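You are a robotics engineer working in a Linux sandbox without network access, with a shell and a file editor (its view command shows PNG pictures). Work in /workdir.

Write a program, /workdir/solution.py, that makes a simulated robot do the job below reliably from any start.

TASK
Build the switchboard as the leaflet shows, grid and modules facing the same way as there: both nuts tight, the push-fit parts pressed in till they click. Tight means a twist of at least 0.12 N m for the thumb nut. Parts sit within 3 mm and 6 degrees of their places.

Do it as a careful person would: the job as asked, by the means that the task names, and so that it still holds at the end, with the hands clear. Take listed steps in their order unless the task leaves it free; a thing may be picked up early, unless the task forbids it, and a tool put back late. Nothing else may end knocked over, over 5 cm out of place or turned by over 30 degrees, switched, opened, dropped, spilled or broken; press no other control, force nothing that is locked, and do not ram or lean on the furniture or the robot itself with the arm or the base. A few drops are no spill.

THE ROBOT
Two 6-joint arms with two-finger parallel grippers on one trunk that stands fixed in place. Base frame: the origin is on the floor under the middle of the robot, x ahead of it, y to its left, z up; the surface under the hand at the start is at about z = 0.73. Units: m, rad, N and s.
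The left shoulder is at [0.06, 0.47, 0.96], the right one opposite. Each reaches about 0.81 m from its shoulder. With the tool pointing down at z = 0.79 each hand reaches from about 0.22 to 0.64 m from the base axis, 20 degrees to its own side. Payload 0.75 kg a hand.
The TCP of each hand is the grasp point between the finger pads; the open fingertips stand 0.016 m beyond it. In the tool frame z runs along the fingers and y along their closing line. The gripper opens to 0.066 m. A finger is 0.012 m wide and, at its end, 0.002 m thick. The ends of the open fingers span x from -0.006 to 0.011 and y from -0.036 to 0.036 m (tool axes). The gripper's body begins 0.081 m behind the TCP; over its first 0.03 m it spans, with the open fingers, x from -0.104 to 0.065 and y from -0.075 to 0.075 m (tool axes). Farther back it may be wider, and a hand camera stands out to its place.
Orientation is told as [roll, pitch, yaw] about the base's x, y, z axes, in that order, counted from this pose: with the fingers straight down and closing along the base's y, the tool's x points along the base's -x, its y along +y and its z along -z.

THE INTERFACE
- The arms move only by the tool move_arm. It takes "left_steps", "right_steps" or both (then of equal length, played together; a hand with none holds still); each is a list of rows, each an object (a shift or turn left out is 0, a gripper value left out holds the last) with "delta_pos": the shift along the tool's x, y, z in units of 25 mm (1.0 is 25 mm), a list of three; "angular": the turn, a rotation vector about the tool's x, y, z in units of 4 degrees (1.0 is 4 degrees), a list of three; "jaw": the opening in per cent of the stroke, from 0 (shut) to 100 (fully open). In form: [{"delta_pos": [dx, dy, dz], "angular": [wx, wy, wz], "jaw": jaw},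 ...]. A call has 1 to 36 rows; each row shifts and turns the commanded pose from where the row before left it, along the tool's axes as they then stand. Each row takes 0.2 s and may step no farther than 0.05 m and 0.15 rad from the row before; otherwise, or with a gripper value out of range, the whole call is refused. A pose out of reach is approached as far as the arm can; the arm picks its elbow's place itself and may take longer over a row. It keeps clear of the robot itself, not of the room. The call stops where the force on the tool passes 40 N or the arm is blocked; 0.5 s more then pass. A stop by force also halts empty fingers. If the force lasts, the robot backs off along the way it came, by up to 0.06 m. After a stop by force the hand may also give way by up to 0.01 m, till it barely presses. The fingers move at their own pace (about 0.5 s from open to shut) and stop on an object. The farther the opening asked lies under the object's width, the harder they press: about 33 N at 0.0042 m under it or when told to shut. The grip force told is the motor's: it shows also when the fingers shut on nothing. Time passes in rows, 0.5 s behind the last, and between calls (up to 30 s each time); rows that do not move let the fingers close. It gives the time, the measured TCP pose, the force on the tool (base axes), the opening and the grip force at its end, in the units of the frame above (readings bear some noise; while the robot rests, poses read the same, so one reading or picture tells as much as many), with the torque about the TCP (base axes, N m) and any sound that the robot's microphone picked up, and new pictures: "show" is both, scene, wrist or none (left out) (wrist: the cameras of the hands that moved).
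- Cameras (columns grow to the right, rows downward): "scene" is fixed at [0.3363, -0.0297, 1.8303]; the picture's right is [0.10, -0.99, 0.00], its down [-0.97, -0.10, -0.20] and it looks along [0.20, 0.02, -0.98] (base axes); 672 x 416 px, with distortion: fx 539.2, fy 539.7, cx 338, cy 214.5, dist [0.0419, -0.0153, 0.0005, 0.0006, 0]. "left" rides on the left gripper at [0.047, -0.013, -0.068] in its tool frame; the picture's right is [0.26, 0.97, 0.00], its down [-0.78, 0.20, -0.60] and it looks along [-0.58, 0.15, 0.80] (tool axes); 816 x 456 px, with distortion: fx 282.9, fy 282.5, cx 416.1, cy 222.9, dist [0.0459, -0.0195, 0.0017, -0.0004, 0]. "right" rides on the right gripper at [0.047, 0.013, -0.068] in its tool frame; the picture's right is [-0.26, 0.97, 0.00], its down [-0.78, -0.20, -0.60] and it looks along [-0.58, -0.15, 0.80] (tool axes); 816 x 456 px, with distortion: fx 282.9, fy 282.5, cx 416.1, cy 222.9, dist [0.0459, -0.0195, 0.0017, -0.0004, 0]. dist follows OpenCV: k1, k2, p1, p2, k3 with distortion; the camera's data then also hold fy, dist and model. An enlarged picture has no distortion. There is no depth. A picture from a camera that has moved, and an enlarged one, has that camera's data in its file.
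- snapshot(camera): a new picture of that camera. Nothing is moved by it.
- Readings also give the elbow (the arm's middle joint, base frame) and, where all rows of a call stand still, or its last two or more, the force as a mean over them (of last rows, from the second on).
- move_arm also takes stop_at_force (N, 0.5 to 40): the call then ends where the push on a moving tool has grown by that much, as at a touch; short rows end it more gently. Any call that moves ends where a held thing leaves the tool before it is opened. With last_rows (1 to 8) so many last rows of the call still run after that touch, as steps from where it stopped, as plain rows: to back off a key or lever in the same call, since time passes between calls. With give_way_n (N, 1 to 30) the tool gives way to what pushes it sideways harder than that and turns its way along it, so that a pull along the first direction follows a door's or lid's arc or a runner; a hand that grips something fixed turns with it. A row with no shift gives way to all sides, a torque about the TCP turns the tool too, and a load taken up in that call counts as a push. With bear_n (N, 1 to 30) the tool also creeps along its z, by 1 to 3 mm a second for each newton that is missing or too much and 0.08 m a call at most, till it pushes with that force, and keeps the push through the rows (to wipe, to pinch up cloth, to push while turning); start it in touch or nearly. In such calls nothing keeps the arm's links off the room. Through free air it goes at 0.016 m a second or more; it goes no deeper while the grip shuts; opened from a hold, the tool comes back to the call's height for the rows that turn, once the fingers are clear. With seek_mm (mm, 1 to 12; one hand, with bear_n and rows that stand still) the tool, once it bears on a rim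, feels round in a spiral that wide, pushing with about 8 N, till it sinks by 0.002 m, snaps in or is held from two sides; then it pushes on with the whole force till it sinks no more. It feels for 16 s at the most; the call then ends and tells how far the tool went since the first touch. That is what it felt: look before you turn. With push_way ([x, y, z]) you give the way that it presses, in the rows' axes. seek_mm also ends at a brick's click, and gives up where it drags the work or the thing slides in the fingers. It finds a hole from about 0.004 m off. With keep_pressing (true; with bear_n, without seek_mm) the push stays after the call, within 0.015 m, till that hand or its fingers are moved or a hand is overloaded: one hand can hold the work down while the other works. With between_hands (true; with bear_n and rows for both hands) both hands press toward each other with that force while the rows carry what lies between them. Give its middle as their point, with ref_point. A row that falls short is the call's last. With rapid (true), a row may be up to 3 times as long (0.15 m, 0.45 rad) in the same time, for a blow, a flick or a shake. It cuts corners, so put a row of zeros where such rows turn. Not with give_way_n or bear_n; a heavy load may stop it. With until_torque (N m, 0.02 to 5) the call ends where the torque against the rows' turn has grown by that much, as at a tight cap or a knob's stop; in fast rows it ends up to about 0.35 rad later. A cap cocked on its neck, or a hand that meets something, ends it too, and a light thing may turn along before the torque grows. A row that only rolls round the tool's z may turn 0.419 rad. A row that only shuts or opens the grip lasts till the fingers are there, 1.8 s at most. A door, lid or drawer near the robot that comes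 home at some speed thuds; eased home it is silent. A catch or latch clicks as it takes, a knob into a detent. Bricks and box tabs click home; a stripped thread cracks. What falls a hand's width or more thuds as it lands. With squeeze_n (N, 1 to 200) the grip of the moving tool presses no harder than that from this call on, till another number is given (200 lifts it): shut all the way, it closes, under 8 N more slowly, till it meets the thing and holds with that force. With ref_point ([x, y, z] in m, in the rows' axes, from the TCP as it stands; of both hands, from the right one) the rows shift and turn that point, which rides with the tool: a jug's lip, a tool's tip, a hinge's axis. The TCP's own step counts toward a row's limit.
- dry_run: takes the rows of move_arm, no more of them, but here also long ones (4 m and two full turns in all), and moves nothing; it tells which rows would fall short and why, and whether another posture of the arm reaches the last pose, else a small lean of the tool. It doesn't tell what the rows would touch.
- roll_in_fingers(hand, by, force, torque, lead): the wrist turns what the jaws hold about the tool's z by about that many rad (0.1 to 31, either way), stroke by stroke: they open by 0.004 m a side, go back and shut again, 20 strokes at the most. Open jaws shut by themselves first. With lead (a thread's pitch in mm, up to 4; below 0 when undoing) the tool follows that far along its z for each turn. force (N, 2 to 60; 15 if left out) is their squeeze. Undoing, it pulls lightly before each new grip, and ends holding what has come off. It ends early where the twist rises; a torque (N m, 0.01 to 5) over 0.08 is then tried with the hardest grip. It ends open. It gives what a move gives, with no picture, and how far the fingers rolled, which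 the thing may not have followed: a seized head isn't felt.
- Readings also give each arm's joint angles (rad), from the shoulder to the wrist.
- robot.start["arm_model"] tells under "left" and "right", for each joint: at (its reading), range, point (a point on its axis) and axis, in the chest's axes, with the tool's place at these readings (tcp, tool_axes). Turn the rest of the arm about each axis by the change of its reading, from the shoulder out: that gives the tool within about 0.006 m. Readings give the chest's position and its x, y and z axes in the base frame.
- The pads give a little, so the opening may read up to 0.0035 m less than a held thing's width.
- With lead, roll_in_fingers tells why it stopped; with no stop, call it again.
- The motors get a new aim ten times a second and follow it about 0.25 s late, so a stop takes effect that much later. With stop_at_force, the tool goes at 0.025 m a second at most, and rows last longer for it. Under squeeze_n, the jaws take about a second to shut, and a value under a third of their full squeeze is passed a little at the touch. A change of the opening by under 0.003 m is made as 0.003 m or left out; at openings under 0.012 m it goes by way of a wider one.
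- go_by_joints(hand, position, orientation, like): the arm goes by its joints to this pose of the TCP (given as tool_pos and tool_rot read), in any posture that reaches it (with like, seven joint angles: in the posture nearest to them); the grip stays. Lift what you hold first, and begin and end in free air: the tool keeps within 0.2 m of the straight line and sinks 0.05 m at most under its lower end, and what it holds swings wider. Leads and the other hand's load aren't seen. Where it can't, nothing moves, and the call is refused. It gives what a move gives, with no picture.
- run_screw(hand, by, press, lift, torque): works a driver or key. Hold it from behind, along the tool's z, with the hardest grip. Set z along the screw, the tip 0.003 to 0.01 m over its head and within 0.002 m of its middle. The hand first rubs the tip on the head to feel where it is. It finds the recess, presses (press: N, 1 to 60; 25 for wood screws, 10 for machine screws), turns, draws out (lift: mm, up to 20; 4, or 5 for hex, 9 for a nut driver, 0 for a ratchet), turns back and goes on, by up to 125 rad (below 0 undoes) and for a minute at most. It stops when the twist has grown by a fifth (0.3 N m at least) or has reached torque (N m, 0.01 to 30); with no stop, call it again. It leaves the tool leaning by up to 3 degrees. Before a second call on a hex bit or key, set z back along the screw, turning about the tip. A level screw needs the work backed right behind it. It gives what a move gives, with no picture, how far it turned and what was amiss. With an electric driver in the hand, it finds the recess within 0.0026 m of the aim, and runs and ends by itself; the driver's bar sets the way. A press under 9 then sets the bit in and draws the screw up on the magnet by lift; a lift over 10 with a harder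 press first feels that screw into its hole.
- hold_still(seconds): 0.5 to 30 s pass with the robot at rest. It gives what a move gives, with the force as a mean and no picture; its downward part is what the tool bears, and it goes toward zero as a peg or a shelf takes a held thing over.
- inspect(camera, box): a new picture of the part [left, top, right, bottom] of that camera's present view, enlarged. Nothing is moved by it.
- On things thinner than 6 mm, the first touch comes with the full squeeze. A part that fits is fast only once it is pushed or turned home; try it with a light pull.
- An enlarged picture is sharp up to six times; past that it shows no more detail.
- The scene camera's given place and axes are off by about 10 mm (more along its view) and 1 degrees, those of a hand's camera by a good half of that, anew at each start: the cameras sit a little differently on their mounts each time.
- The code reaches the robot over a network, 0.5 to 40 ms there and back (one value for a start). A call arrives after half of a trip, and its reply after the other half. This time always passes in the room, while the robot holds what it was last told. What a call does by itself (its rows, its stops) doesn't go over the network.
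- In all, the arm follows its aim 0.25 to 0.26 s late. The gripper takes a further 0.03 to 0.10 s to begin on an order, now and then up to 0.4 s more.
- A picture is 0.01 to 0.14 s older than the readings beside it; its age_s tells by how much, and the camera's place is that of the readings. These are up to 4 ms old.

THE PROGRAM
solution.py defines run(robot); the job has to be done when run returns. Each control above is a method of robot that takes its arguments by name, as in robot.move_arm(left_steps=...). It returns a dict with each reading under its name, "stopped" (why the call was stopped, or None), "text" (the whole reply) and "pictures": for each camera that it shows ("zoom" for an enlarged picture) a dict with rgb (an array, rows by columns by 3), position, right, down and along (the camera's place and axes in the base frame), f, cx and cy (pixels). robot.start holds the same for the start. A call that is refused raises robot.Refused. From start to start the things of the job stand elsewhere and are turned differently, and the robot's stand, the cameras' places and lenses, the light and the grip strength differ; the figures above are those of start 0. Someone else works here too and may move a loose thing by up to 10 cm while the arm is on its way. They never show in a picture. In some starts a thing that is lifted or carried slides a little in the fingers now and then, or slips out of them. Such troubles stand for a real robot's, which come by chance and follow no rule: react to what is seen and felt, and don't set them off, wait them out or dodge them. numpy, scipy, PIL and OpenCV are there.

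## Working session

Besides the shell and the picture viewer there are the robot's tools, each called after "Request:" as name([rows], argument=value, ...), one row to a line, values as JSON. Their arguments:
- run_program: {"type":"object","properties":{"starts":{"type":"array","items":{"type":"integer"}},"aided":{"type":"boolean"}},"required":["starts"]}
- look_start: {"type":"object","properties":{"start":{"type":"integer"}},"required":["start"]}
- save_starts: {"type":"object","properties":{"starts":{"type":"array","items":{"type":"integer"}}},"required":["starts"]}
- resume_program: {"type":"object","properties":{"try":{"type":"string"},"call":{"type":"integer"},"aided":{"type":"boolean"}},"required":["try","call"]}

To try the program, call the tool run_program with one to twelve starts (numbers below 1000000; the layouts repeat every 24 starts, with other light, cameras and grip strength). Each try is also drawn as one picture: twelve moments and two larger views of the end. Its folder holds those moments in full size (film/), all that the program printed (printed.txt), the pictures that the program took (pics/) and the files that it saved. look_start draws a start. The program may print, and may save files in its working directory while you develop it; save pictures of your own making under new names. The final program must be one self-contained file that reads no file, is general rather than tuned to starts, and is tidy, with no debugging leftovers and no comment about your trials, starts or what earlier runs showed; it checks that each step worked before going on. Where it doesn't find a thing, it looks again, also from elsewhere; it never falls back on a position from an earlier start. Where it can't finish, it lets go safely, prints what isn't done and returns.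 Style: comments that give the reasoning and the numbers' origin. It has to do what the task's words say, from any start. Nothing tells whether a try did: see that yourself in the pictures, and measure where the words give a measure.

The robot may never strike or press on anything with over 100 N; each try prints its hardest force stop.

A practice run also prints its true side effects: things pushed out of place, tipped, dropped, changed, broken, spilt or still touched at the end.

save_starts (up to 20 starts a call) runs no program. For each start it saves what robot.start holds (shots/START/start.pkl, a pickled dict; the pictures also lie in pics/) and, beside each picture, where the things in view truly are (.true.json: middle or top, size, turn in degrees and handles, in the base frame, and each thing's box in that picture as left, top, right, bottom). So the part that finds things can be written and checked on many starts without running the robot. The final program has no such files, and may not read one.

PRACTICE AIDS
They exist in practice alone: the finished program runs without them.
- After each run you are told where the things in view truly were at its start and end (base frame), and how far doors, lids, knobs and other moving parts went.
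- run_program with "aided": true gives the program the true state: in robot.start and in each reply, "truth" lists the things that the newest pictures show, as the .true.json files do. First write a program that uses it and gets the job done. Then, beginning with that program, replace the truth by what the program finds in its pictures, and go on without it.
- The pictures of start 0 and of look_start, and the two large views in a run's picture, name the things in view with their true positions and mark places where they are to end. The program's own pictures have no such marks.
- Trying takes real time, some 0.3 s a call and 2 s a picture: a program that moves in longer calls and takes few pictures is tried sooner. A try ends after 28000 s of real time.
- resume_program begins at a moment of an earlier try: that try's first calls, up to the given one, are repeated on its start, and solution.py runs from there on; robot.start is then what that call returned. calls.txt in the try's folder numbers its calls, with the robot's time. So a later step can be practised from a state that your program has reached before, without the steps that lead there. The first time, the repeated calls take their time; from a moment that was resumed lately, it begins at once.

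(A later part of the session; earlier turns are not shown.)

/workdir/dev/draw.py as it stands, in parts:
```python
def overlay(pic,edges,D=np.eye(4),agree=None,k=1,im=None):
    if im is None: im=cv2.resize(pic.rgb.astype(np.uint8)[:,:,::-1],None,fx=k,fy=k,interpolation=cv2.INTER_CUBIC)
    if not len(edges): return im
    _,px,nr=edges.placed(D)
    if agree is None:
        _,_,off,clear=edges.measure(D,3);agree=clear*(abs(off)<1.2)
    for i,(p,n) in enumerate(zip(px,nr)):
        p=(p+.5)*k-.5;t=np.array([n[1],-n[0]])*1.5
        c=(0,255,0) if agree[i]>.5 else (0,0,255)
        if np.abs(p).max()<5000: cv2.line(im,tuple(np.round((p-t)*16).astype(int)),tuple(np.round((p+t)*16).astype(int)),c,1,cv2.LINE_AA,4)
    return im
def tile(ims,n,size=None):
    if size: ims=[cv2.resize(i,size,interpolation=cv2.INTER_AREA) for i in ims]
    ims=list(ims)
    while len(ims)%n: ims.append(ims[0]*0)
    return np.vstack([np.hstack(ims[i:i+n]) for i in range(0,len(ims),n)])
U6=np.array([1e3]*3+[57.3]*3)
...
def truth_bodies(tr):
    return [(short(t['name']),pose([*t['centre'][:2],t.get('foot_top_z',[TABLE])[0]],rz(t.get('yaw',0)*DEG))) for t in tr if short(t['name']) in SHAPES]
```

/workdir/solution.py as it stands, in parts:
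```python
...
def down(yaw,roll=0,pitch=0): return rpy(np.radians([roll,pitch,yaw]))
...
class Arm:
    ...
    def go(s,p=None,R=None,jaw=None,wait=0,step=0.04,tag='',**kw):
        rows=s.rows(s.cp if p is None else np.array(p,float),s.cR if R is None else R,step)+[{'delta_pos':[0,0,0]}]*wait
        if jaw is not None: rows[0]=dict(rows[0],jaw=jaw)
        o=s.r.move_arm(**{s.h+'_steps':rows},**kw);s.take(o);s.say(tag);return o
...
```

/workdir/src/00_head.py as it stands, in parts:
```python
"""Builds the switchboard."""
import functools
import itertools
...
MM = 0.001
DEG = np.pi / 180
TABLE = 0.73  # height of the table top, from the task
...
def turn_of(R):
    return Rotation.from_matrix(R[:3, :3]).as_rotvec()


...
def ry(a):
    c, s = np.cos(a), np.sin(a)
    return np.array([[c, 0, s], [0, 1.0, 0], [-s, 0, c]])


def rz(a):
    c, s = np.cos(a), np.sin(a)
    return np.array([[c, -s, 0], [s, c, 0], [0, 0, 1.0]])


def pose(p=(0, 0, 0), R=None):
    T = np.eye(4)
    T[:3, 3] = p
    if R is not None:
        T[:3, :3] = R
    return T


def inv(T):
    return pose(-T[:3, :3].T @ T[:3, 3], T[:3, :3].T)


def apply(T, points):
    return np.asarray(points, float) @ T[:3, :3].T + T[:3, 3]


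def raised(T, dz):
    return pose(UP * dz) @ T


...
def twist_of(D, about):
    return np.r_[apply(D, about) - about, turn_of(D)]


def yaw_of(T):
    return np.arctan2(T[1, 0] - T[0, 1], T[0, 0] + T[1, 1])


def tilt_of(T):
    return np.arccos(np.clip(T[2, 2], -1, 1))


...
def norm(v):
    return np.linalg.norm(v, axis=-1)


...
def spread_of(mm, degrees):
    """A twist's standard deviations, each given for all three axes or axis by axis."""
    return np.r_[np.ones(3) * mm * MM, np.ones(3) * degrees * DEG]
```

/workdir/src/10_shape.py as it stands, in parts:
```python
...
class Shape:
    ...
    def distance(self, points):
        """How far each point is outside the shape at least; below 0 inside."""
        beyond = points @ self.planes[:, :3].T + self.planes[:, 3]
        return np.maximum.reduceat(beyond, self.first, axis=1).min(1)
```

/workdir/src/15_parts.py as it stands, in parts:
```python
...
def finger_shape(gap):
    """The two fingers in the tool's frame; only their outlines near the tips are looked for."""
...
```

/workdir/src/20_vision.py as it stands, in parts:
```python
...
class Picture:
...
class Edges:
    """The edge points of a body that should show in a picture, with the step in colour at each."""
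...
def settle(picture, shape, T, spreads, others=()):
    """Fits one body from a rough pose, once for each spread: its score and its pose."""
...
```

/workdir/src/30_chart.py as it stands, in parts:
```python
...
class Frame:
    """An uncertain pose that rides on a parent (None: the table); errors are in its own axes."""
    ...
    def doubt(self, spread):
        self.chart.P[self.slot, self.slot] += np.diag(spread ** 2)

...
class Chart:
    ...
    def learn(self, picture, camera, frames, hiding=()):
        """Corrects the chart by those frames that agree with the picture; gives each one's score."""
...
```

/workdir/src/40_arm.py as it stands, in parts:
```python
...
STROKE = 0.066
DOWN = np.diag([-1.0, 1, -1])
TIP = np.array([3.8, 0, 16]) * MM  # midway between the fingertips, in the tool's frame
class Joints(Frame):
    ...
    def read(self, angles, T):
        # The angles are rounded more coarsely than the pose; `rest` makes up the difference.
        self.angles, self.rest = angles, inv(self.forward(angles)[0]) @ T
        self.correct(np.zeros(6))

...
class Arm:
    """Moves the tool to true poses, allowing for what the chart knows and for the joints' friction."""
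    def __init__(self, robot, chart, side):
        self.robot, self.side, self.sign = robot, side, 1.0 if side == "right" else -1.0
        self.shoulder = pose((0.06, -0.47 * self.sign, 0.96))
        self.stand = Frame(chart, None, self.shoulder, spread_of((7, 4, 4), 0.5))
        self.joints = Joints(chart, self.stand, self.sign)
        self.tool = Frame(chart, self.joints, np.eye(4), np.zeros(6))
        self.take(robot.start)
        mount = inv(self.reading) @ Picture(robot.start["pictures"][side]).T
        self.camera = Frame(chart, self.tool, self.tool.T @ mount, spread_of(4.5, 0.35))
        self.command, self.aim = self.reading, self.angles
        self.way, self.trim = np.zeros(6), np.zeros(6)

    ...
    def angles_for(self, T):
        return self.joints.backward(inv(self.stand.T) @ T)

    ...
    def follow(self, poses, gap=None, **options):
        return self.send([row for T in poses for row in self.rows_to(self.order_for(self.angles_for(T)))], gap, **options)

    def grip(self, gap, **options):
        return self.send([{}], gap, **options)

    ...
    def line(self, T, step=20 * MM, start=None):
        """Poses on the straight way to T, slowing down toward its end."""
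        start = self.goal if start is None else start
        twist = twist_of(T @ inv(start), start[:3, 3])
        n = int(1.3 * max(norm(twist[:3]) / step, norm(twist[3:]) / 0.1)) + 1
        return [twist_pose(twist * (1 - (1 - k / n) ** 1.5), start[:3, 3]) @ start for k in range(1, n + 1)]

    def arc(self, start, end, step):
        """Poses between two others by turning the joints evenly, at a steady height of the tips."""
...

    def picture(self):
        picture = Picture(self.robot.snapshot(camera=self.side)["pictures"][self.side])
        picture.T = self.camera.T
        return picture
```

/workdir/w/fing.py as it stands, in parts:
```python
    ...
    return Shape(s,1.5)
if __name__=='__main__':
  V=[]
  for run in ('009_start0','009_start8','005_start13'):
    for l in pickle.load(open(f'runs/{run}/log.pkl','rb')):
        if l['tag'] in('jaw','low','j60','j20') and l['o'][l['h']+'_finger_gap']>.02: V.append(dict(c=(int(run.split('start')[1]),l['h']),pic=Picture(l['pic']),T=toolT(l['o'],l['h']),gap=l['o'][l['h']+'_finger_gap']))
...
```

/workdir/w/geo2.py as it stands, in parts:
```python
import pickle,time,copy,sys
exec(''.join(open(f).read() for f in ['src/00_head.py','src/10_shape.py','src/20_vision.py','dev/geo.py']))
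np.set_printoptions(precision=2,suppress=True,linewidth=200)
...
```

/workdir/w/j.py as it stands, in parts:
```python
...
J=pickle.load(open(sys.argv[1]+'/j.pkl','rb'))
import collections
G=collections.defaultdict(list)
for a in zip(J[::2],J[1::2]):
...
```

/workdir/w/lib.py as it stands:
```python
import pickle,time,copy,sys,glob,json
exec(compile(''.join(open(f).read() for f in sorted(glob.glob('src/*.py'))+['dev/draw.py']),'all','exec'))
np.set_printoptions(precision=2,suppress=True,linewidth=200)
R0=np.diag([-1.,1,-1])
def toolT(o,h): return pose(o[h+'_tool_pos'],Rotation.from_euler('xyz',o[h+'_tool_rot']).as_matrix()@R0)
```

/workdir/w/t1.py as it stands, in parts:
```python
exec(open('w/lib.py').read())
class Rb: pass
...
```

View /workdir/w/a.png

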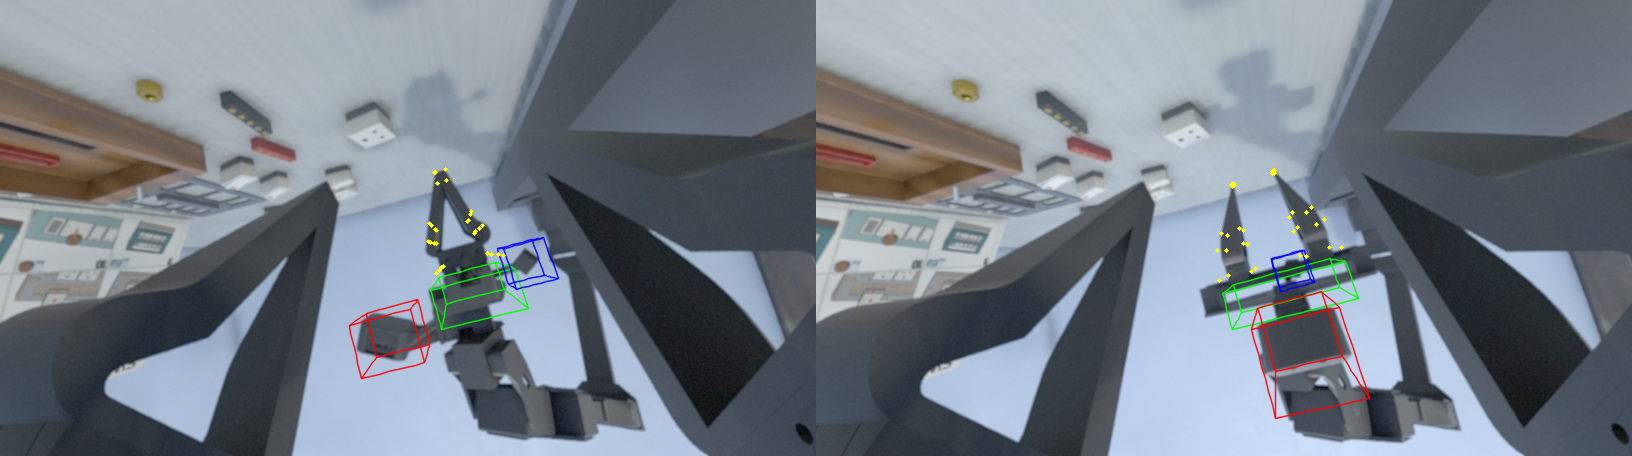

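```bash
cd /workdir && cat > src/50_grasp.py <<'EOF'
# --------------------------------------------------------------------------------------
# Grasps. The pads always lie flat on two faces; the tool may lean about its closing line,
# which lengthens the arm's reach without tilting the part.
# --------------------------------------------------------------------------------------

Grasp = collections.namedtuple("Grasp", "T width cost")


def lattice(low, high, pace):
    return np.array(list(itertools.product(*[np.linspace(a, b, int((b - a) / pace) + 2) for a, b in zip(low, high)])))


# The rail, the bracket behind it and the hand camera (mm, tool frame), each with 5 mm to spare.
HAND_BODY = MM * np.vstack([lattice((-30, -80, -105), (38, 80, -68), 14), lattice((-115, -28, -140), (-55, 28, -90), 14),
                            lattice((35, -28, -92), (68, 28, -60), 14)])


def hand_points(gap):
    """Points on the hand's surface, in the tool's frame."""
    share = np.linspace(0, 1, 16)[:, None, None] ** 1.5
    tip = np.array([(x, y, 16) for x in (-1.2, 3.8, 8.8) for y in (0, 2)])
    root = np.array([(x, y, -44) for x in (-22, 3, 28) for y in (4, 22)])
    finger = (tip + share * (root - tip)).reshape(-1, 3) * MM + (0, gap / 2, 0)
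    return np.vstack([finger, finger * (1, -1, 1), HAND_BODY])


def room(points, bodies):
    """The least distance from the points to the bodies, up to 20 mm."""
    least = 20 * MM
    for shape, T in bodies:
        near = points[norm(points - apply(T, shape.middle)) < shape.radius + least]
        if len(near):
            least = min(least, shape.distance(apply(inv(T), near)).min())
    return least


def tool_at(tip, yaw, lean=0.0):
    R = rz(yaw) @ ry(lean) @ DOWN
    return pose(np.asarray(tip, float) - R @ TIP, R)


@functools.lru_cache(maxsize=None)
def grasps_of(kind, to_fit):
    """Grasps in the part's frame. In the case there is room for the fingers only along y."""
    size = SHAPES[kind].high - SHAPES[kind].low
    if kind in ("nut", "knob"):
        height, ways = 3.0, [(yaw, size[0]) for yaw in range(0, 360, 30)]
    else:
        height, width = {"grid": (5.5, 14 * MM), "cover": (17.5, 24.4 * MM)}.get(kind, (20.0 if kind in MODULES else 8.0, size[1]))
        ways = [(0, width), (180, width)]
        if not to_fit and size[0] < STROKE - 5 * MM:
            ways += [(90, size[0]), (270, size[0])]
    found = []
    for (yaw, width), lean in itertools.product(ways, range(-36, 37, 6)):
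        # Leaning lowers a corner of the 10 mm tip; the pad's middle, 4 mm up, stays over the part's.
        slant = np.sin(lean * DEG)
        tip = rz(yaw * DEG) @ (-4 * slant, 0, height + 3 * abs(slant)) * MM
        found.append(Grasp(tool_at(tip, yaw * DEG, lean * DEG), width, (lean / 20) ** 2 + (width > 50 * MM)))
    return found


EOF
cat > src/60_job.py <<'EOF'
# --------------------------------------------------------------------------------------
# Handling: moving the arms about, picking parts up and setting them down.
# --------------------------------------------------------------------------------------

class Setback(Exception):
    """A step did not come out as it should; it is worth looking again and retrying."""


class Part(Frame):
    def __init__(self, chart, kind, T, spread):
        super().__init__(chart, None, T, spread, SHAPES[kind])
        self.kind = kind


def flat(T):
    """The pose of a part that stands on the table under T."""
    return pose((T[0, 3], T[1, 3], TABLE), rz(yaw_of(T)))


def on_table(mm, degrees):
    return spread_of((mm, mm, 0.05), (0.05, 0.05, degrees))


class Hands:
    def __init__(self, robot):
        self.robot, self.chart, self.parts = robot, Chart(), []
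        self.arms = [Arm(robot, self.chart, side) for side in ("left", "right")]
        self.scene = Frame(self.chart, None, Picture(robot.start["pictures"]["scene"]).T, spread_of((10, 10, 20), 1))
        self.parked = set()

    def bodies(self, *but):
        return [part.body for part in self.parts if part not in but]

    def held(self, arm):
        return next((part for part in self.parts if part.parent is arm.tool), None)

    def look(self, arm):
        self.view = arm.picture()
        for part in self.parts:
            part.doubt(spread_of((0.1, 0.1, 0.01), (0.01, 0.01, 0.05)))
        return self.chart.learn(self.view, arm.camera, self.parts, [arm.tool.body])

    def park(self, arm):
        if arm not in self.parked:
            self.parked.add(arm)
            self.cross(arm, tool_at((0.35, -0.53 * arm.sign, TABLE + 0.13), 0))

    def travel(self, arm, T, gap=None):
        for other in self.arms:
            if other is not arm:
                self.park(other)
        self.parked.discard(arm)
        return self.cross(arm, T, gap)

    def cross(self, arm, T, gap=None):
        """Goes up, across with 18 mm to spare over the tallest part, and down to T."""
        load = self.held(arm)
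        points = hand_points(arm.gap) if load is None else np.vstack([hand_points(arm.gap), apply(load.local, load.shape.hull)])
        level = max([TABLE + 0.05] + [apply(T, shape.hull)[:, 2].max() for shape, T in self.bodies(load)]) + 18 * MM
        start, end = (raised(U, max(0.0, level - apply(U, points)[:, 2].min())) for U in (arm.goal, T))
        poses = arm.line(start) + arm.arc(start, end, (40 if load is None else 28) * MM)
        if end[2, 3] > T[2, 3]:
            poses += [end] + arm.line(T, start=end)
        return arm.follow(poses, gap)

    def awkward(self, arm, T, gap, bodies):
        """A cost for holding the tool at T and just over it; infinite where that cannot be done."""
        margin = min(arm.margin(T), arm.margin(raised(T, 0.06)) + 0.15)
        if margin < 0:
            return np.inf
        points = apply(T, hand_points(gap))
        spare = room(points, bodies)
        if spare < 1 * MM or points[:, 2].min() < TABLE:
            return np.inf
        q = arm.angles_for(T)
        return 6 * max(0.0, 0.3 - margin) + 0.3 * q[3] ** 2 + 0.05 * q[5] ** 2 + max(0.0, 1 - spare / (4 * MM))

    def pick(self, arm, part, grasp):
        opening = min(grasp.width + 12 * MM, STROKE)
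        self.travel(arm, raised(part.T @ grasp.T, 45 * MM), max(opening, 40 * MM))
        if self.look(arm).get(part, 0) < AGREES:
            raise Setback(f"the {part.kind} is not where it was")
        arm.reach(raised(part.T @ grasp.T, 15 * MM), 1.5 * MM, gap=opening)
        if self.look(arm).get(part, 0) < AGREES:
            raise Setback(f"the {part.kind} is not where it was")
        arm.reach(part.T @ grasp.T, 0.8 * MM)
        arm.grip(0)
        if not -4.5 * MM < arm.gap - grasp.width < 2 * MM:
            raise Setback(f"the fingers did not close on the {part.kind}")
        part.put(arm.tool, part.T, spread_of(1, 2))
        if not arm.follow(arm.line(raised(arm.goal, 20 * MM), 8 * MM)) or self.look(arm).get(part, 0) < AGREES:
            raise Setback(f"the {part.kind} did not come up in the fingers")

    def set_down(self, arm, part, T):
        self.travel(arm, raised(T, 15 * MM) @ inv(part.local))
        part.doubt(spread_of(1, 2))
        self.look(arm)
        arm.reach(raised(T, 0.5 * MM) @ inv(part.local), 1 * MM)
        part.put(None, flat(part.T), on_table(1.5, 3))
        arm.grip(arm.gap + 12 * MM)
        arm.follow(arm.line(raised(arm.goal, 40 * MM), 12 * MM))
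        self.look(arm)


EOF
python - <<'EOF'
s=open('src/40_arm.py').read()
s=s.replace('''    def picture(self):''','''    def miss(self, T):
        """How far the tool is from T, as the way that a point 30 mm from the tips has yet to go."""
        twist = twist_of(T @ inv(self.tool.T), apply(T, TIP))
        return np.hypot(norm(twist[:3]), 30 * MM * norm(twist[3:]))

    def reach(self, T, within, gap=None):
        """Goes straight to T and trims the order until the tool is there."""
        if not self.follow(self.line(raised(T, 3 * MM), 10 * MM), gap):
            return False
        for _ in range(5):
            self.trim += 0.8 * (self.aim - self.angles)
            if not self.follow([T]):
                return False
            if self.miss(T) < within:
                break
        return True

    def picture(self):''')
open('src/40_arm.py','w').write(s)
s=open('src/00_head.py').read().replace('import functools','import collections\nimport functools')
open('src/00_head.py','w').write(s)
EOF
cat > dev/harness.py <<'EOF'

# ---------------------------------------------------------------- development harness
import pickle, io, os, re, sys, time, builtins, traceback
np.set_printoptions(precision=2,suppress=True,linewidth=220)
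class DEV:
    f=None;calls=0;t=0;job=None;truth=[];log=[];npic=0
def say(*a):
    if DEV.f is None: DEV.f=open('out.txt','w')
    builtins.print('%4d %6.1f'%(DEV.calls,DEV.t),*a,file=DEV.f,flush=True)
def print(*a):
    say('PRINT',*a);builtins.print(*a)
class Proxy:
    def __init__(s,robot): s.r=robot;s.start=robot.start;s.Refused=robot.Refused
    def __getattr__(s,name):
        def call(**kw):
            DEV.calls+=1
            o=getattr(s.r,name)(**kw)
            DEV.t=o.get('t',DEV.t)
            if o.get('truth') and o.get('pictures'): DEV.truth=o['truth']
            if name not in('snapshot','inspect'):
                extra=[l for l in o['text'].split('\n') if l.strip() and not re.match(r'(left|right)[_ ]|chest|t:',l)]
                if o['stopped'] or name!='move_arm' or len(kw)>1 or any('sound' in l or 'heard' in l for l in extra): say('   ',name,{k:v for k,v in kw.items() if 'steps' not in k and k not in('position','orientation','like')},'|',o['stopped'],'|',' / '.join(extra)[:400])
            return o
        return call
class Pk(pickle.Pickler):
    def persistent_id(s,o):
        if isinstance(o,Proxy): return 'robot'
        if isinstance(o,Picture): return 'none'
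        if isinstance(o,type) and globals().get(o.__name__) is o and o.__module__==Pk.__module__: return 'c:'+o.__name__
        if isinstance(o,Shape): return 's:'+next((k for k,v in SHAPES.items() if v is o),'')
def checkpoint(tag):
    say('=====',tag)
    with open('cp_%d.pkl'%DEV.calls,'wb') as f: Pk(f).dump(DEV.job)
def restore(path,robot):
    class U(pickle.Unpickler):
        def persistent_load(s,i): return robot if i=='robot' else None if i=='none' else globals()[i[2:]] if i[0]=='c' else SHAPES.get(i[2:])
    DEV.job=U(open(path,'rb')).load();DEV.calls=int(re.findall(r'cp_(\d+)',path)[0])
    for a in DEV.job.arms: a.tool.shape=finger_shape(round(a.gap,4))
    return DEV.job
def wrap_method(cls,name,after=None,before=None):
    f=getattr(cls,name)
    def g(self,*a,**k):
        b=before(self,*a,**k) if before else None
        r=f(self,*a,**k)
        if after: after(self,r,b,*a,**k)
        return r
    setattr(cls,name,g)
def _sent(arm,r,b,rows,*a,**k):
    tip=apply(arm.tool.T,TIP)
    say('  ',arm.side[0],'%2d'%len(rows),'tip',np.round((tip-[0,0,TABLE])*1e3,1),'err',np.round(twist_of(arm.tool.T@inv(arm.goal),tip)*U6,1),'F',arm.force,'gap %.1f'%(arm.gap*1e3),'dq',np.round((arm.angles-arm.aim)*1e3).astype(int),'way',np.round(arm.way,1),'trim',np.round(arm.trim*1e3).astype(int))
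    DEV.log.append(dict(call=DEV.calls,h=arm.side,command=arm.command,reading=arm.reading,aim=arm.aim,way=arm.way,trim=arm.trim.copy(),true=arm.angles,n=len(rows),F=arm.force))
wrap_method(Arm,'send',_sent)
def _learnt(chart,scores,T0,picture,camera,frames,hiding=()):
    say('   look',np.round(twist_of(camera.T@inv(T0),apply(T0,[0,0,.09]))*U6,1),' '.join('%s:%d'%(getattr(f,'kind','fingers')[:3],v*100) for f,v in scores.items()),*['HELD %s'%np.round(np.r_[f.local[:3,3],Rotation.from_matrix(DOWN@f.local[:3,:3]).as_euler('zyx')[::-1]]*U6,1) for f in frames if f.parent is camera.parent and f.parent is not None])
    cv2.imwrite('v%04d.jpg'%DEV.calls,picture.rgb.astype(np.uint8)[:,:,::-1],[cv2.IMWRITE_JPEG_QUALITY,96])
    DEV.log.append(dict(call=DEV.calls,pic={k:v for k,v in picture.__dict__.items() if k not in('rgb','blurs')},parts=[(getattr(f,'kind',None),f.T,scores.get(f)) for f in frames],tool=None if camera.parent is None else camera.parent.T,gap=next((a.gap for a in DEV.job.arms if a.camera is camera),None),truth=DEV.truth))
wrap_method(Chart,'learn',_learnt,lambda chart,picture,camera,*a:camera.T)
def truth(kind=None):
    DEV.job.robot.snapshot(camera='scene')
    for t in DEV.truth:
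        if kind and any(k in t['name'] for k in kind.split()): say('   TRUTH',t['name'],t['centre'],t.get('yaw'),t.get('tilt'),t.get('foot_top_z'))
def told(kind):
    for t in DEV.truth:
        if any(k in t['name'] for k in kind.split()): say('   TRUTH',t['name'],t['centre'],t.get('yaw'),t.get('tilt'),t.get('foot_top_z'))
def run(robot):
    t0=time.time()
    try: main(Proxy(robot))
    except Exception: say(traceback.format_exc());builtins.print(traceback.format_exc()[-600:])
    finally:
        if DEV.job is not None: checkpoint('end')
        pickle.dump(DEV.log,open('log.pkl','wb'));say('real %.0f s, cpu %.0f s'%(time.time()-t0,time.process_time()))
EOF
cat > mk.sh <<'EOF'
#!/bin/bash
# usage: mk.sh experiment.py
cat src/*.py dev/draw.py dev/harness.py $1 > solution.py && python -m py_compile solution.py && rm -rf __pycache__
EOF
cat > dev/e1.py <<'EOF'
def begin(robot):
    J=DEV.job=Hands(robot)
    for a in J.arms: J.park(a)
    truth()
    J.parts=[Part(J.chart,k,T,on_table(1,1)) for k,T in truth_bodies(DEV.truth)]
    for a in J.arms:
        pic=a.picture()
        sc,T=max((settle(pic,a.tool.shape,a.tool.T@pose(d),[spread_of(3,.01)]) for d in itertools.product((-.007,0,.007),repeat=3)),key=lambda r:r[0])
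        a.camera.local=inv(T)@a.camera.T
        J.chart.learn(pic,a.camera,[a.tool])
        a.grip(.035);J.chart.learn(a.picture(),a.camera,[a.tool])
        J.travel(a,tool_at((.46,-.15*a.sign,TABLE+.12),a.sign*.3),STROKE);J.look(a)
        J.travel(a,tool_at((.52,-.3*a.sign,TABLE+.09),a.sign*1.5),STROKE);J.look(a)
    return J
def best(J,part,T,fit=False):
    c=[(g.cost+J.awkward(a,part.T@g.T,min(STROKE,g.width+.012),J.bodies(part))+J.awkward(a,T@g.T,g.width+.004,J.bodies(part) if not fit else []),i,a,g) for a in J.arms for i,g in enumerate(grasps_of(part.kind,fit))]
    c=min(c,key=lambda c:c[0]);say('best',part.kind,c[:2],c[2].side,np.degrees(tilt_of(c[3].T)));assert c[0]<99
    return c[2:]
def shift(J,part,x,y):
    checkpoint('shift '+part.kind)
    T=pose((x,y,TABLE),rz(-np.pi/2));a,g=best(J,part,T)
    J.pick(a,part,g);told(part.kind.split()[0]);J.set_down(a,part,T);told(part.kind.split()[0])
def K(J,k): return [p for p in J.parts if p.kind==k]
EOF
cat dev/e1.py - > w/e.py <<'EOF'
def main(robot):
    J=begin(robot)
    shift(J,K(J,'black bar')[0],.25,-.22)
    shift(J,K(J,'nut')[0],.31,-.2)
    shift(J,K(J,'nut')[1],.24,.16)
    shift(J,K(J,'knob')[0],.33,-.28)
    shift(J,K(J,'switch')[3],.33,.2)
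EOF
chmod +x mk.sh; ./mk.sh w/e.py
```

```text
(no output)
```

Request:
run_program(starts=[0], aided=true)

```text
start 0: the program ran to its end; ended at 65 s after 49 calls; force stops 0; side effects: none; picture: runs/011_start0/film.png
truly, at the start (base frame, m): switchboard case middle [0.618, -0.027, 0.755], turned -86.0 degrees; module grid middle [0.72, 0.209, 0.737], turned -91.0 degrees; red terminal bar middle [0.621, 0.185, 0.738], turned -91.0 degrees; black terminal bar middle [0.507, -0.08, 0.738], turned -78.0 degrees; thumb nut middle [0.452, -0.103, 0.735], turned -54.0 degrees; thumb nut middle [0.414, -0.075, 0.735], turned -117.0 degrees; pilot module middle [0.586, -0.262, 0.746], turned -91.0 degrees; switch module middle [0.495, 0.268, 0.747], turned -85.0 degrees; switch module middle [0.601, 0.3, 0.747], turned -117.0 degrees; fan regulator middle [0.57, -0.196, 0.749], turned -95.0 degrees; fuse module middle [0.575, -0.311, 0.746], turned -105.0 degrees; switch module middle [0.575, 0.25, 0.747], turned -89.0 degrees; outlet module middle [0.412, 0.257, 0.745], turned -94.0 degrees; outlet module middle [0.497, 0.189, 0.745], turned -114.0 degrees; switch module middle [0.496, 0.121, 0.747], turned -99.0 degrees; regulator knob middle [0.357, -0.144, 0.737], turned -107.0 degrees
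truly, at the end (base frame, m): switchboard case middle [0.618, -0.027, 0.755], turned -86.0 degrees; module grid middle [0.72, 0.209, 0.737], turned -91.0 degrees; red terminal bar middle [0.621, 0.185, 0.738], turned -91.0 degrees; black terminal bar middle [0.244, -0.222, 0.738], turned -89.0 degrees; thumb nut middle [0.452, -0.103, 0.735], turned -54.0 degrees; thumb nut middle [0.414, -0.075, 0.735], turned -117.0 degrees; pilot module middle [0.586, -0.262, 0.746], turned -91.0 degrees; switch module middle [0.495, 0.268, 0.747], turned -85.0 degrees; switch module middle [0.601, 0.3, 0.747], turned -117.0 degrees; fan regulator middle [0.57, -0.196, 0.749], turned -95.0 degrees; fuse module middle [0.575, -0.311, 0.746], turned -105.0 degrees; switch module middle [0.575, 0.25, 0.747], turned -89.0 degrees; outlet module middle [0.412, 0.257, 0.745], turned -94.0 degrees; outlet module middle [0.497, 0.189, 0.745], turned -114.0 degrees; switch module middle [0.496, 0.121, 0.747], turned -99.0 degrees; regulator knob middle [0.357, -0.144, 0.737], turned -107.0 degrees
Traceback (most recent call last):
  File "solution.py", line 1041, in run
    try: main(Proxy(robot))
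         ~~~~^^^^^^^^^^^^^^
  File "solution.py", line 1072, in main
    shift(J,K(J,'nut')[0],.31,-.2)
    ~~~~~^^^^^^^^^^^^^^^^^^^^^^^^^
  File "solution.py", line 1067, in shift
    J.pick(a,part,g);told(part.kind.split()[0]);J.set_down(a,part,T);told(part.kind.split()[0])
    ~~~~~~^^^^^^^^^^
  File "solution.py", line 929, in pick
    raise Setback(f"the {part.kind} is not where it was")
<run_path>.Setback: the nut is not where it was
```

```bash
cd /workdir && ls runs | tail -1; cut -c1-215 runs/011_start0/out.txt | head -70; tail -3 runs/011_start0/calls.txt | cut -c1-200
```

```text
011_start0
   1    4.2    l 18 tip [349.3 525.7 125.7] err [-0.8 -4.4 -4.2 -1.1  0.4 -0.3] F [ 3.1  0.4 -0.5] gap 66.1 dq [  1  12   3  22  -4 -17] way [-1. -1.  1. -1. -1. -1.] trim [0 0 0 0 0 0]
   2    7.3    r 13 tip [ 349.3 -526.4  128.7] err [-0.7  3.6 -1.2  1.1  0.1  0.1] F [ 2.4 -0.7 -0.9] gap 66.1 dq [ -2   2   3  23   1 -18] way [-1.  -1.   1.   0.4 -1.  -1. ] trim [0 0 0 0 0 0]
   4    7.3    look [ 0.1  0.1 -0.   0.2 -0.5 -0.2] fin:98
   5    8.8    l  1 tip [348.8 526.2 125.4] err [-1.2 -3.9 -4.5 -1.1  0.2 -0.4] F [3.8 0.2 0.3] gap 34.9 dq [ -1  10   7  23  -9 -22] way [-1. -1.  1. -1. -1. -1.] trim [0 0 0 0 0 0]
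   6    8.8    look [ 0.  0. -0. -0. -0. -0.] fin:97
   7   12.4    l 14 tip [458.3 151.6 122. ] err [-1.7  1.6  2.  -0.4  0.1  0.1] F [-3.4  3.5  0. ] gap 66.1 dq [ -3 -13  16   7  -6  -3] way [ 1.  1. -1. -1.  1.  1.] trim [0 0 0 0 0 0]
   8   12.4    look [ 2.1  4.   1.  -1.1  0.3  1.5] cas:71 gri:85 red:90 bla:38 nut:75 nut:74 swi:89 swi:42 out:98 out:92 swi:77
   9   16.2    l 14 tip [519.7 297.8  91.6] err [-0.3 -2.2  1.6 -0.5  0.2  0.1] F [ 4.1 -1.4 -0.9] gap 66.1 dq [ 0 -1 -4 11  5 -3] way [-1. -1.  1. -1. -1. -1.] trim [0 0 0 0 0 0]
  10   16.2    look [-0.9 -3.3  0.3 -0.5  0.3  0.1] cas:64 gri:70 red:82 bla:62 nut:77 nut:78 swi:92 swi:60 reg:77 swi:40 out:90 out:94 swi:91
  11   16.2    look [ 0.2 -0.   0.1  0.  -0.4  0.2] fin:99
  12   17.8    r  1 tip [ 348.9 -527.   128.4] err [-1.1  3.  -1.5  1.1  0.1 -0. ] F [ 1.6  0.8 -1. ] gap 34.9 dq [ -4   2   4  23   0 -18] way [-1.  -1.   1.   0.4 -1.  -1. ] trim [0 0 0 0 0 0]
  13   17.8    look [ 0.  -0.  -0.1  0.1  0.   0. ] fin:98
  14   21.8    l 17 tip [348.4 526.2 124.6] err [-1.7 -3.9 -5.3 -1.2  0.4 -0.5] F [ 2.8 -0.2 -0.5] gap 66.1 dq [ -3  12   8  25  -9 -27] way [-1. -1.  1. -1. -1.  1.] trim [0 0 0 0 0 0]
  15   25.3    r 14 tip [ 458.8 -149.7  123.2] err [-1.2  0.3  3.2  0.2  0.2 -0.1] F [-3.7 -2.6 -0.6] gap 66.1 dq [ 0 -6  0  6  6 -1] way [ 1.   1.  -1.   0.4  1.   1. ] trim [0 0 0 0 0 0]
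  16   25.3    look [-0.   1.3  0.9  1.4 -0.9  1. ] cas:68 gri:83 bla:82 nut:85 nut:84 reg:87 fus:92
  17   28.9    r 14 tip [ 519.2 -298.9   91.2] err [-0.8  1.1  1.2  0.1  0.  -0.2] F [ 3.8  1.4 -0.5] gap 66.1 dq [ 2 -3  1  2  2  5] way [-1.  -1.   1.  -0.6 -1.  -1. ] trim [0 0 0 0 0 0]
  18   28.9    look [-1.1  2.7  0.4 -0.1  0.2 -0. ] cas:71 gri:81 red:60 bla:70 nut:77 nut:79 pil:80 reg:92 fus:90 swi:96 out:92 out:97 swi:88
  18   28.9 ===== shift black bar
  18   28.9 best black bar (np.float64(2.564487371563275), 6) right 180.0
  19   36.0    r 31 tip [506.9 -79.6  53.7] err [-0.  -0.   0.6 -0.   0.1 -0.1] F [2.  0.  1.2] gap 40.0 dq [ 0  2 -6  1  6  1] way [ 1.   1.   1.   0.1 -1.   1. ] trim [0 0 0 0 0 0]
  20   36.0    look [-2.5 -0.  -0.5  0.1  0.3  0.1] cas:29 bla:67 nut:77 nut:74 pil:90 reg:88 fus:88 kno:71
  21   37.5    r  4 tip [509.8 -76.8  28.1] err [ 2.6  3.1  2.1  0.3 -0.5  0.2] F [ 2.7  2.3 -0.1] gap 23.9 dq [  2  12 -31  -2   8  -2] way [ 1.  1. -1. -1. -1.  1.] trim [0 0 0 0 0 0]
  22   38.2    r  1 tip [507.2 -80.   21.2] err [ 0.1 -0.1 -1.9 -0.3 -0.2 -0.3] F [2.2 2.5 0.7] gap 23.9 dq [ 2  4 -2 -6 -1  8] way [ 1.   1.  -0.6 -1.  -1.   1. ] trim [-1 -9 24  2 -6  1]
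  23   39.0    r  1 tip [506.7 -79.6  21.2] err [-0.4  0.3 -1.8 -0.   0.2  0.2] F [0.6 0.9 0.8] gap 23.9 dq [ 0  8 -9  2  4 -4] way [ 1.   1.  -0.6 -1.  -1.   1. ] trim [ -3 -13  26   6  -5  -5]
  24   39.7    r  1 tip [506.6 -79.9  21. ] err [-0.5  0.  -2.1 -0.   0.2  0.2] F [-2.3 -1.5  0.4] gap 23.9 dq [ 0  6 -5  2  2 -4] way [ 1.   1.  -0.6 -1.  -1.   1. ] trim [ -3 -19  34   5  -9  -3]
  25   40.4    r  1 tip [506.3 -80.   20.9] err [-0.8 -0.1 -2.2 -0.1  0.3  0.2] F [-0.5 -0.2  0.4] gap 23.9 dq [ 0  8 -9  1  6 -3] way [ 1.   1.  -0.6 -1.  -1.   1. ] trim [ -3 -24  37   3 -10   1]
  26   41.1    r  1 tip [505.7 -81.8  18.2] err [-1.4 -1.9 -4.8 -0.4  0.3 -0.2] F [4.6 3.9 0. ] gap 23.9 dq [ 0  5  7 -2 -2  4] way [ 1.   1.  -0.6 -1.  -1.   1. ] trim [ -3 -30  45   2 -16   3]
  27   41.1    look [-0.4 -0.  -0.6 -0.1 -0.   0.1] cas:52 bla:78 nut:67 nut:72 pil:78 reg:95 fus:93 kno:68
  28   42.2    r  2 tip [507.2 -80.1  17.4] err [ 0.1 -0.1  6.4 -0.1 -0.1 -0.2] F [-5.5 -4.4  1.3] gap 23.9 dq [  1 -11   1  -2  10   4] way [ 1.   1.  -1.  -0.9 -1.   1. ] trim [ -3 -30  45   2 -16   3]
  29   42.9    r  1 tip [507.5 -80.1   9.8] err [ 0.4 -0.1  1.8 -0.1 -0.2 -0.2] F [-4.8 -3.1  1.4] gap 23.9 dq [ 1 -5  3 -3  0  5] way [ 1.   1.  -1.  -0.9 -1.   1. ] trim [ -3 -21  44   3 -24   0]
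  30   43.6    r  1 tip [507.1 -79.9   7.2] err [-0.1  0.1 -0.8 -0.1 -0.  -0.2] F [-5.8 -4.6  1.6] gap 23.9 dq [ 1  3 -3 -2  1  4] way [ 1.   1.  -1.  -0.9 -1.   1. ] trim [ -4 -17  41   6 -23  -4]
  31   44.5    r  1 tip [507.5 -79.2   7. ] err [ 0.4  0.8 -1.1  0.2 -0.2 -0. ] F [-1.8 -0.7  1.2] gap 23.9 dq [ 0  2  1  0 -6  1] way [ 1.   1.  -1.  -0.9 -1.   1. ] trim [ -4 -20  44   7 -24  -7]
  32   45.2    r  1 tip [507.  -79.5   4.9] err [-0.1  0.4 -3.2  0.1 -0.   0.2] F [2.7 2.6 0.4] gap 23.9 dq [ 0  4  3  1 -9 -3] way [ 1.   1.  -1.  -0.9 -1.   1. ] trim [ -5 -21  43   7 -19  -8]
  33   45.9    r  1 tip [505.5 -81.    2.3] err [-1.6 -1.1 -5.7 -0.   0.2  0.2] F [1.8 0.2 0.1] gap 23.9 dq [  0   1  17   2 -15  -4] way [ 1.   1.  -1.  -0.9 -1.   1. ] trim [ -5 -24  41   6 -12  -6]
  34   46.8    r  1 tip [505.  -82.1   3.3] err [-2.2 -2.2 -4.7 -0.3  0.6  0.2] F [-2.3 -1.9 -0.4] gap 10.8 dq [-1  4  8  2 -1 -5] way [ 1.   1.  -1.  -0.9 -1.   1. ] trim [ -5 -24  41   6 -12  -6]
  35   48.1    r  4 tip [507.6 -80.2  35.4] err [ 0.5 -0.2  7.4  0.2 -0.   0.2] F [ 5.2  4.9 -1.8] gap 10.8 dq [ -1 -14   3   2   9  -6] way [ 1.  -1.  -1.  -0.8  1.   1. ] trim [ -5 -24  41   6 -12  -6]
  36   48.1    look [-0.1 -0.2 -0.5  0.1 -0.   0. ] cas:37 bla:82 nut:74 nut:73 fus:90 kno:72 HELD [ 5.3  0.4 16.2  1.3  0.8 -0.8]
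  36   48.1    TRUTH black terminal bar [0.507, -0.079, 0.772] -79.0 0 [0.763, 0.78]
  37   53.2    r 22 tip [ 243.3 -231.4   18.7] err [-6.3 -9.8  3.6 -0.3  0.3 -0.3] F [0.4 0.4 1.6] gap 10.8 dq [ -4 -30  39   1  -2   2] way [ 0.7  1.   1.   1.  -1.  -0.5] trim [ -5 -24  41   6 -12  -6]
  38   53.2    look [-0. -0.  0. -0.  0. -0.] bla:72 HELD [ 6.1  0.5 15.2  0.8  1.9 -0.7]
  39   54.0    r  2 tip [ 243.1 -231.5   18.3] err [-6.3 -9.4 15.5  0.6  0.7 -0.3] F [-0.5  0.2  0.9] gap 10.8 dq [-13 -70  46  33  24 -37] way [ 1.  1. -1. -1. -1.  1.] trim [ -5 -24  41   6 -12  -6]
  40   54.8    r  1 tip [ 243.1 -231.5   18.3] err [-6.2 -9.4 18.5  0.6  0.7 -0.3] F [-0.4  0.7  1.7] gap 10.8 dq [-13 -80  46  34  33 -37] way [ 1.  1. -1. -1. -1.  1.] trim [  6  32   4 -20 -31  24]
  41   55.5    r  1 tip [ 243.1 -231.5   18.3] err [-6.2 -9.4 18.5  0.6  0.7 -0.3] F [0.1 0.6 1.7] gap 10.8 dq [-13 -80  46  34  33 -37] way [ 1.  1. -1. -1. -1.  1.] trim [ 17  96 -33 -47 -57  54]
  42   56.2    r  1 tip [ 243.1 -231.5   18.3] err [-6.2 -9.4 18.5  0.6  0.7 -0.3] F [-0.7  0.3  0. ] gap 10.8 dq [-13 -80  46  34  33 -37] way [ 1.  1. -1. -1. -1.  1.] trim [ 27 160 -70 -74 -84  84]
  43   56.9    r  1 tip [ 243.1 -231.5   18.3] err [-6.2 -9.4 18.5  0.6  0.7 -0.3] F [-0.1 -0.2  0.8] gap 10.8 dq [-13 -80  46  34  33 -37] way [ 1.  1. -1. -1. -1.  1.] trim [  38  224 -107 -101 -110  113]
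  44   57.6    r  1 tip [ 243.1 -231.5   18.3] err [-6.2 -9.4 18.5  0.6  0.7 -0.3] F [0.5 0.3 1.2] gap 10.8 dq [-13 -80  46  34  33 -37] way [ 1.  1. -1. -1. -1.  1.] trim [  49  289 -144 -128 -136  143]
  45   58.6    r  1 tip [ 242.7 -230.5   18.2] err [-6.6 -8.5 18.3  1.   0.8 -0.3] F [0.1 0.4 1.4] gap 22.9 dq [-14 -80  47  43  28 -47] way [ 1.  1. -1. -1. -1.  1.] trim [  49  289 -144 -128 -136  143]
  46   60.1    r  5 tip [ 251.4 -228.8   61.1] err [ 2.1 -6.5 21.2 -0.1  0.7 -0.7] F [ 0.  -0.3 -1.4] gap 22.9 dq [-23 -66   0  15  75 -24] way [ 1. -1. -1.  1.  1. -1.] trim [  49  289 -144 -128 -136  143]
  47   60.1    look [ 0.3 -0.5 -1.5 -0.  -0.  -0. ] bla:64
  47   60.1    TRUTH black terminal bar [0.244, -0.222, 0.738] -89.0 0 [0.73, 0.746]
  47   60.1 ===== shift nut
  47   60.1 best nut (np.float64(0.3027668183068152), 31) right 174.0
  48   65.3    r 21 tip [ 444.6 -132.8   20.5] err [ -9.2 -30.3 -26.9  -1.7  -0.4  -2.8] F [1.6 0.4 0.9] gap 39.8 dq [ -19  -19  145  -41 -105   60] way [-1.  1.  1. -1. -1.  1.] trim [  49  289 -144 -128 -136  143]
  49   65.3    look [ 0.1 -0.1  0.  -0.   0.  -0. ] cas:49 nut:32 nut:44 reg:54
  49   65.3 Traceback (most recent call last):
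  File "solution.py", line 1041, in run
    try: main(Proxy(robot))
         ~~~~^^^^^^^^^^^^^^
  File "solution.py", line 1072, in main
    shift(J,K(J,'nut')[0],.31,-.2)
    ~~~~~^^^^^^^^^^^^^^^^^^^^^^^^^
  File "solution.py", line 1067, in shift
    J.pick(a,part,g);told(part.kind.split()[0]);J.set_down(a,part,T);told(part.kind.split()[0])
    ~~~~~~^^^^^^^^^^
  File "solution.py", line 929, in pick
    raise Setback(f"the {part.kind} is not where it was")
<run_path>.Setback: the nut is not where it was

  49   65.3 ===== end
  49   65.3 real 47 s, cpu 4 s
47 60.1 s snapshot
48 65.3 s move_arm
49 65.3 s snapshot
```

```bash
cd /workdir && cat > w/show.py <<'EOF'
# usage: show.py run call[,call..] [cols] [zoom x0 y0 x1 y1]
exec(open('w/lib.py').read())
def load(run):
    return pickle.load(open(f'runs/{run}/log.pkl','rb'))
def getpic(run,l):
    pic=Picture.__new__(Picture);pic.__dict__.update(l['pic']);pic.blurs={}
    pic.rgb=cv2.imread(f'runs/{run}/v%04d.jpg'%l['call'])[:,:,::-1].astype(np.float32);return pic
def drawn(run,l,k=1,raw=False):
    pic=getpic(run,l)
    B=[(SHAPES[n],T) for n,T,s in l['parts'] if n];F=[(finger_shape(l['gap']),l['tool'])] if l['gap'] is not None else []
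    im=cv2.resize((255*(pic.rgb/255)**.8).astype(np.uint8)[:,:,::-1],None,fx=k,fy=k,interpolation=cv2.INTER_CUBIC)
    if not raw:
        for i,b in enumerate(B): overlay(pic,Edges(pic,*b,B[:i]+B[i+1:]+F),k=k,im=im)
    return im
if __name__=='__main__':
    run=sys.argv[1];L={l['call']:l for l in load(run) if 'pic' in l};cs=sys.argv[2].split(',')
    n=int(sys.argv[3]) if len(sys.argv)>3 else min(2,len(cs))
    k=float(sys.argv[4]) if len(sys.argv)>4 else 1
    ims=[drawn(run,L[int(c.rstrip('r'))],k,c.endswith('r')) for c in cs]
    if len(sys.argv)>5:
        x0,y0,x1,y1=[int(int(v)*k) for v in sys.argv[5:9]];ims=[i[y0:y1,x0:x1] for i in ims]
    ims=[cv2.putText(cv2.resize(i,ims[0].shape[1::-1]),c,(4,16),0,.5,(0,255,255)) for i,c in zip(ims,cs)]
    cv2.imwrite('w/a.png',tile(ims,n))
EOF
python w/show.py 011_start0 20,36
```

```text
Traceback (most recent call last):
  File "/workdir/w/show.py", line 19, in <module>
    ims=[drawn(run,L[int(c.rstrip('r'))],k,c.endswith('r')) for c in cs]
         ~~~~~^^^^^^^^^^^^^^^^^^^^^^^^^^^^^^^^^^^^^^^^^^^^^
  File "/workdir/w/show.py", line 13, in drawn
    for i,b in enumerate(B): overlay(pic,Edges(pic,*b,B[:i]+B[i+1:]+F),k=k,im=im)
                             ~~~~~~~^^^^^^^^^^^^^^^^^^^^^^^^^^^^^^^^^^^^^^^^^^^^^
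  File "all", line 955, in overlay
  File "all", line 405, in placed
  File "all", line 66, in twist_pose
  File "all", line 23, in turn
    cv2.imwrite('w/a.png',tile(ims,n))
           ~~~~^^^^^^^^^^^^^^^^^^^^^^^
cv2.error: OpenCV(4.12.0) /io/opencv/modules/calib3d/src/calibration_base.cpp:131: error: (-2:Unspecified error) in function 'void cv::Rodrigues(cv::InputArray, cv::OutputArray, cv::OutputArray)'
> Input matrix must be 1x3 or 3x1 for a rotation vector, or 3x3 for a rotation matrix:
>     '((srcSz == Size(3, 1) || srcSz == Size(1, 3)) && srccn == 1) || (srcSz == Size(1, 1) && srccn == 3) || (srcSz == Size(3, 3) && srccn == 1)'
> where
>     'srcSz' is [4 x 1]
```

View /workdir/w/a.png

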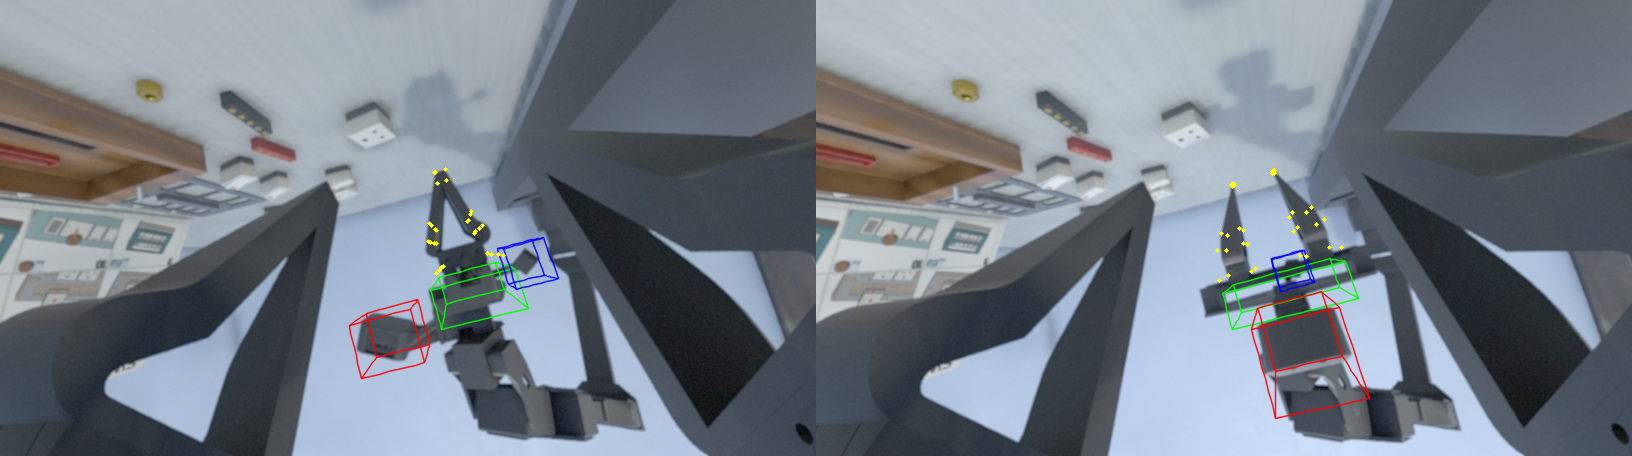

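```bash
cd /workdir && sed -i 's/D=np.eye(4),agree/D=np.zeros(6),agree/; s/_,_,off,clear=edges.measure/_,off,clear=edges.measure/' dev/draw.py && python w/show.py 011_start0 20,36
sed -i "s/not re.match(r'(left|right)\[_ \]|chest|t:',l)/not re.match(r'(left|right)(_| joints allow)|chest|t:',l)/" dev/harness.py
cat dev/e1.py - > w/e.py <<'EOF'
def main(robot):
    J=DEV.job=Hands(robot)
    for a in J.arms: J.park(a)
    a=J.arms[1]
    J.cross(a,tool_at((.35,-.15,TABLE+.1),1.57),.03)
    def dry(T):
        step=inv(a.command)@T
        o=robot.r.dry_run(right_steps=[{'delta_pos':(step[:3,3]/.025).tolist(),'angular':(turn_of(step)/4/DEG).tolist()}])
        return o
    o=dry(tool_at((.25,-.22,TABLE+.005),1.57,.4));say(o)
    o=dry(tool_at((.25,-.22,TABLE+.005),1.57,-.4));say(o)
    o=dry(tool_at((.35,-.22,TABLE+.005),1.57,0));say(o)
    texts={}
    for yaw,lean in ((90,0),(90,-24),(-90,0)):
      for z in (.003,.05):
        say(yaw,lean,z)
        for x in (.32,.28,.24,.2):
            row=[]
            for y in (.06,0,-.08,-.16,-.24,-.32,-.42):
                t=dry(tool_at((x,y,TABLE+z),yaw*DEG,lean*DEG))['text']
                k=re.sub(r'-?[\d.]+','#',t);texts.setdefault(k,(len(texts),t));row.append(texts[k][0])
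            say(x,row)
    for v in texts.values(): say(v)
EOF
./mk.sh w/e.py
```

```text
(no output)
```

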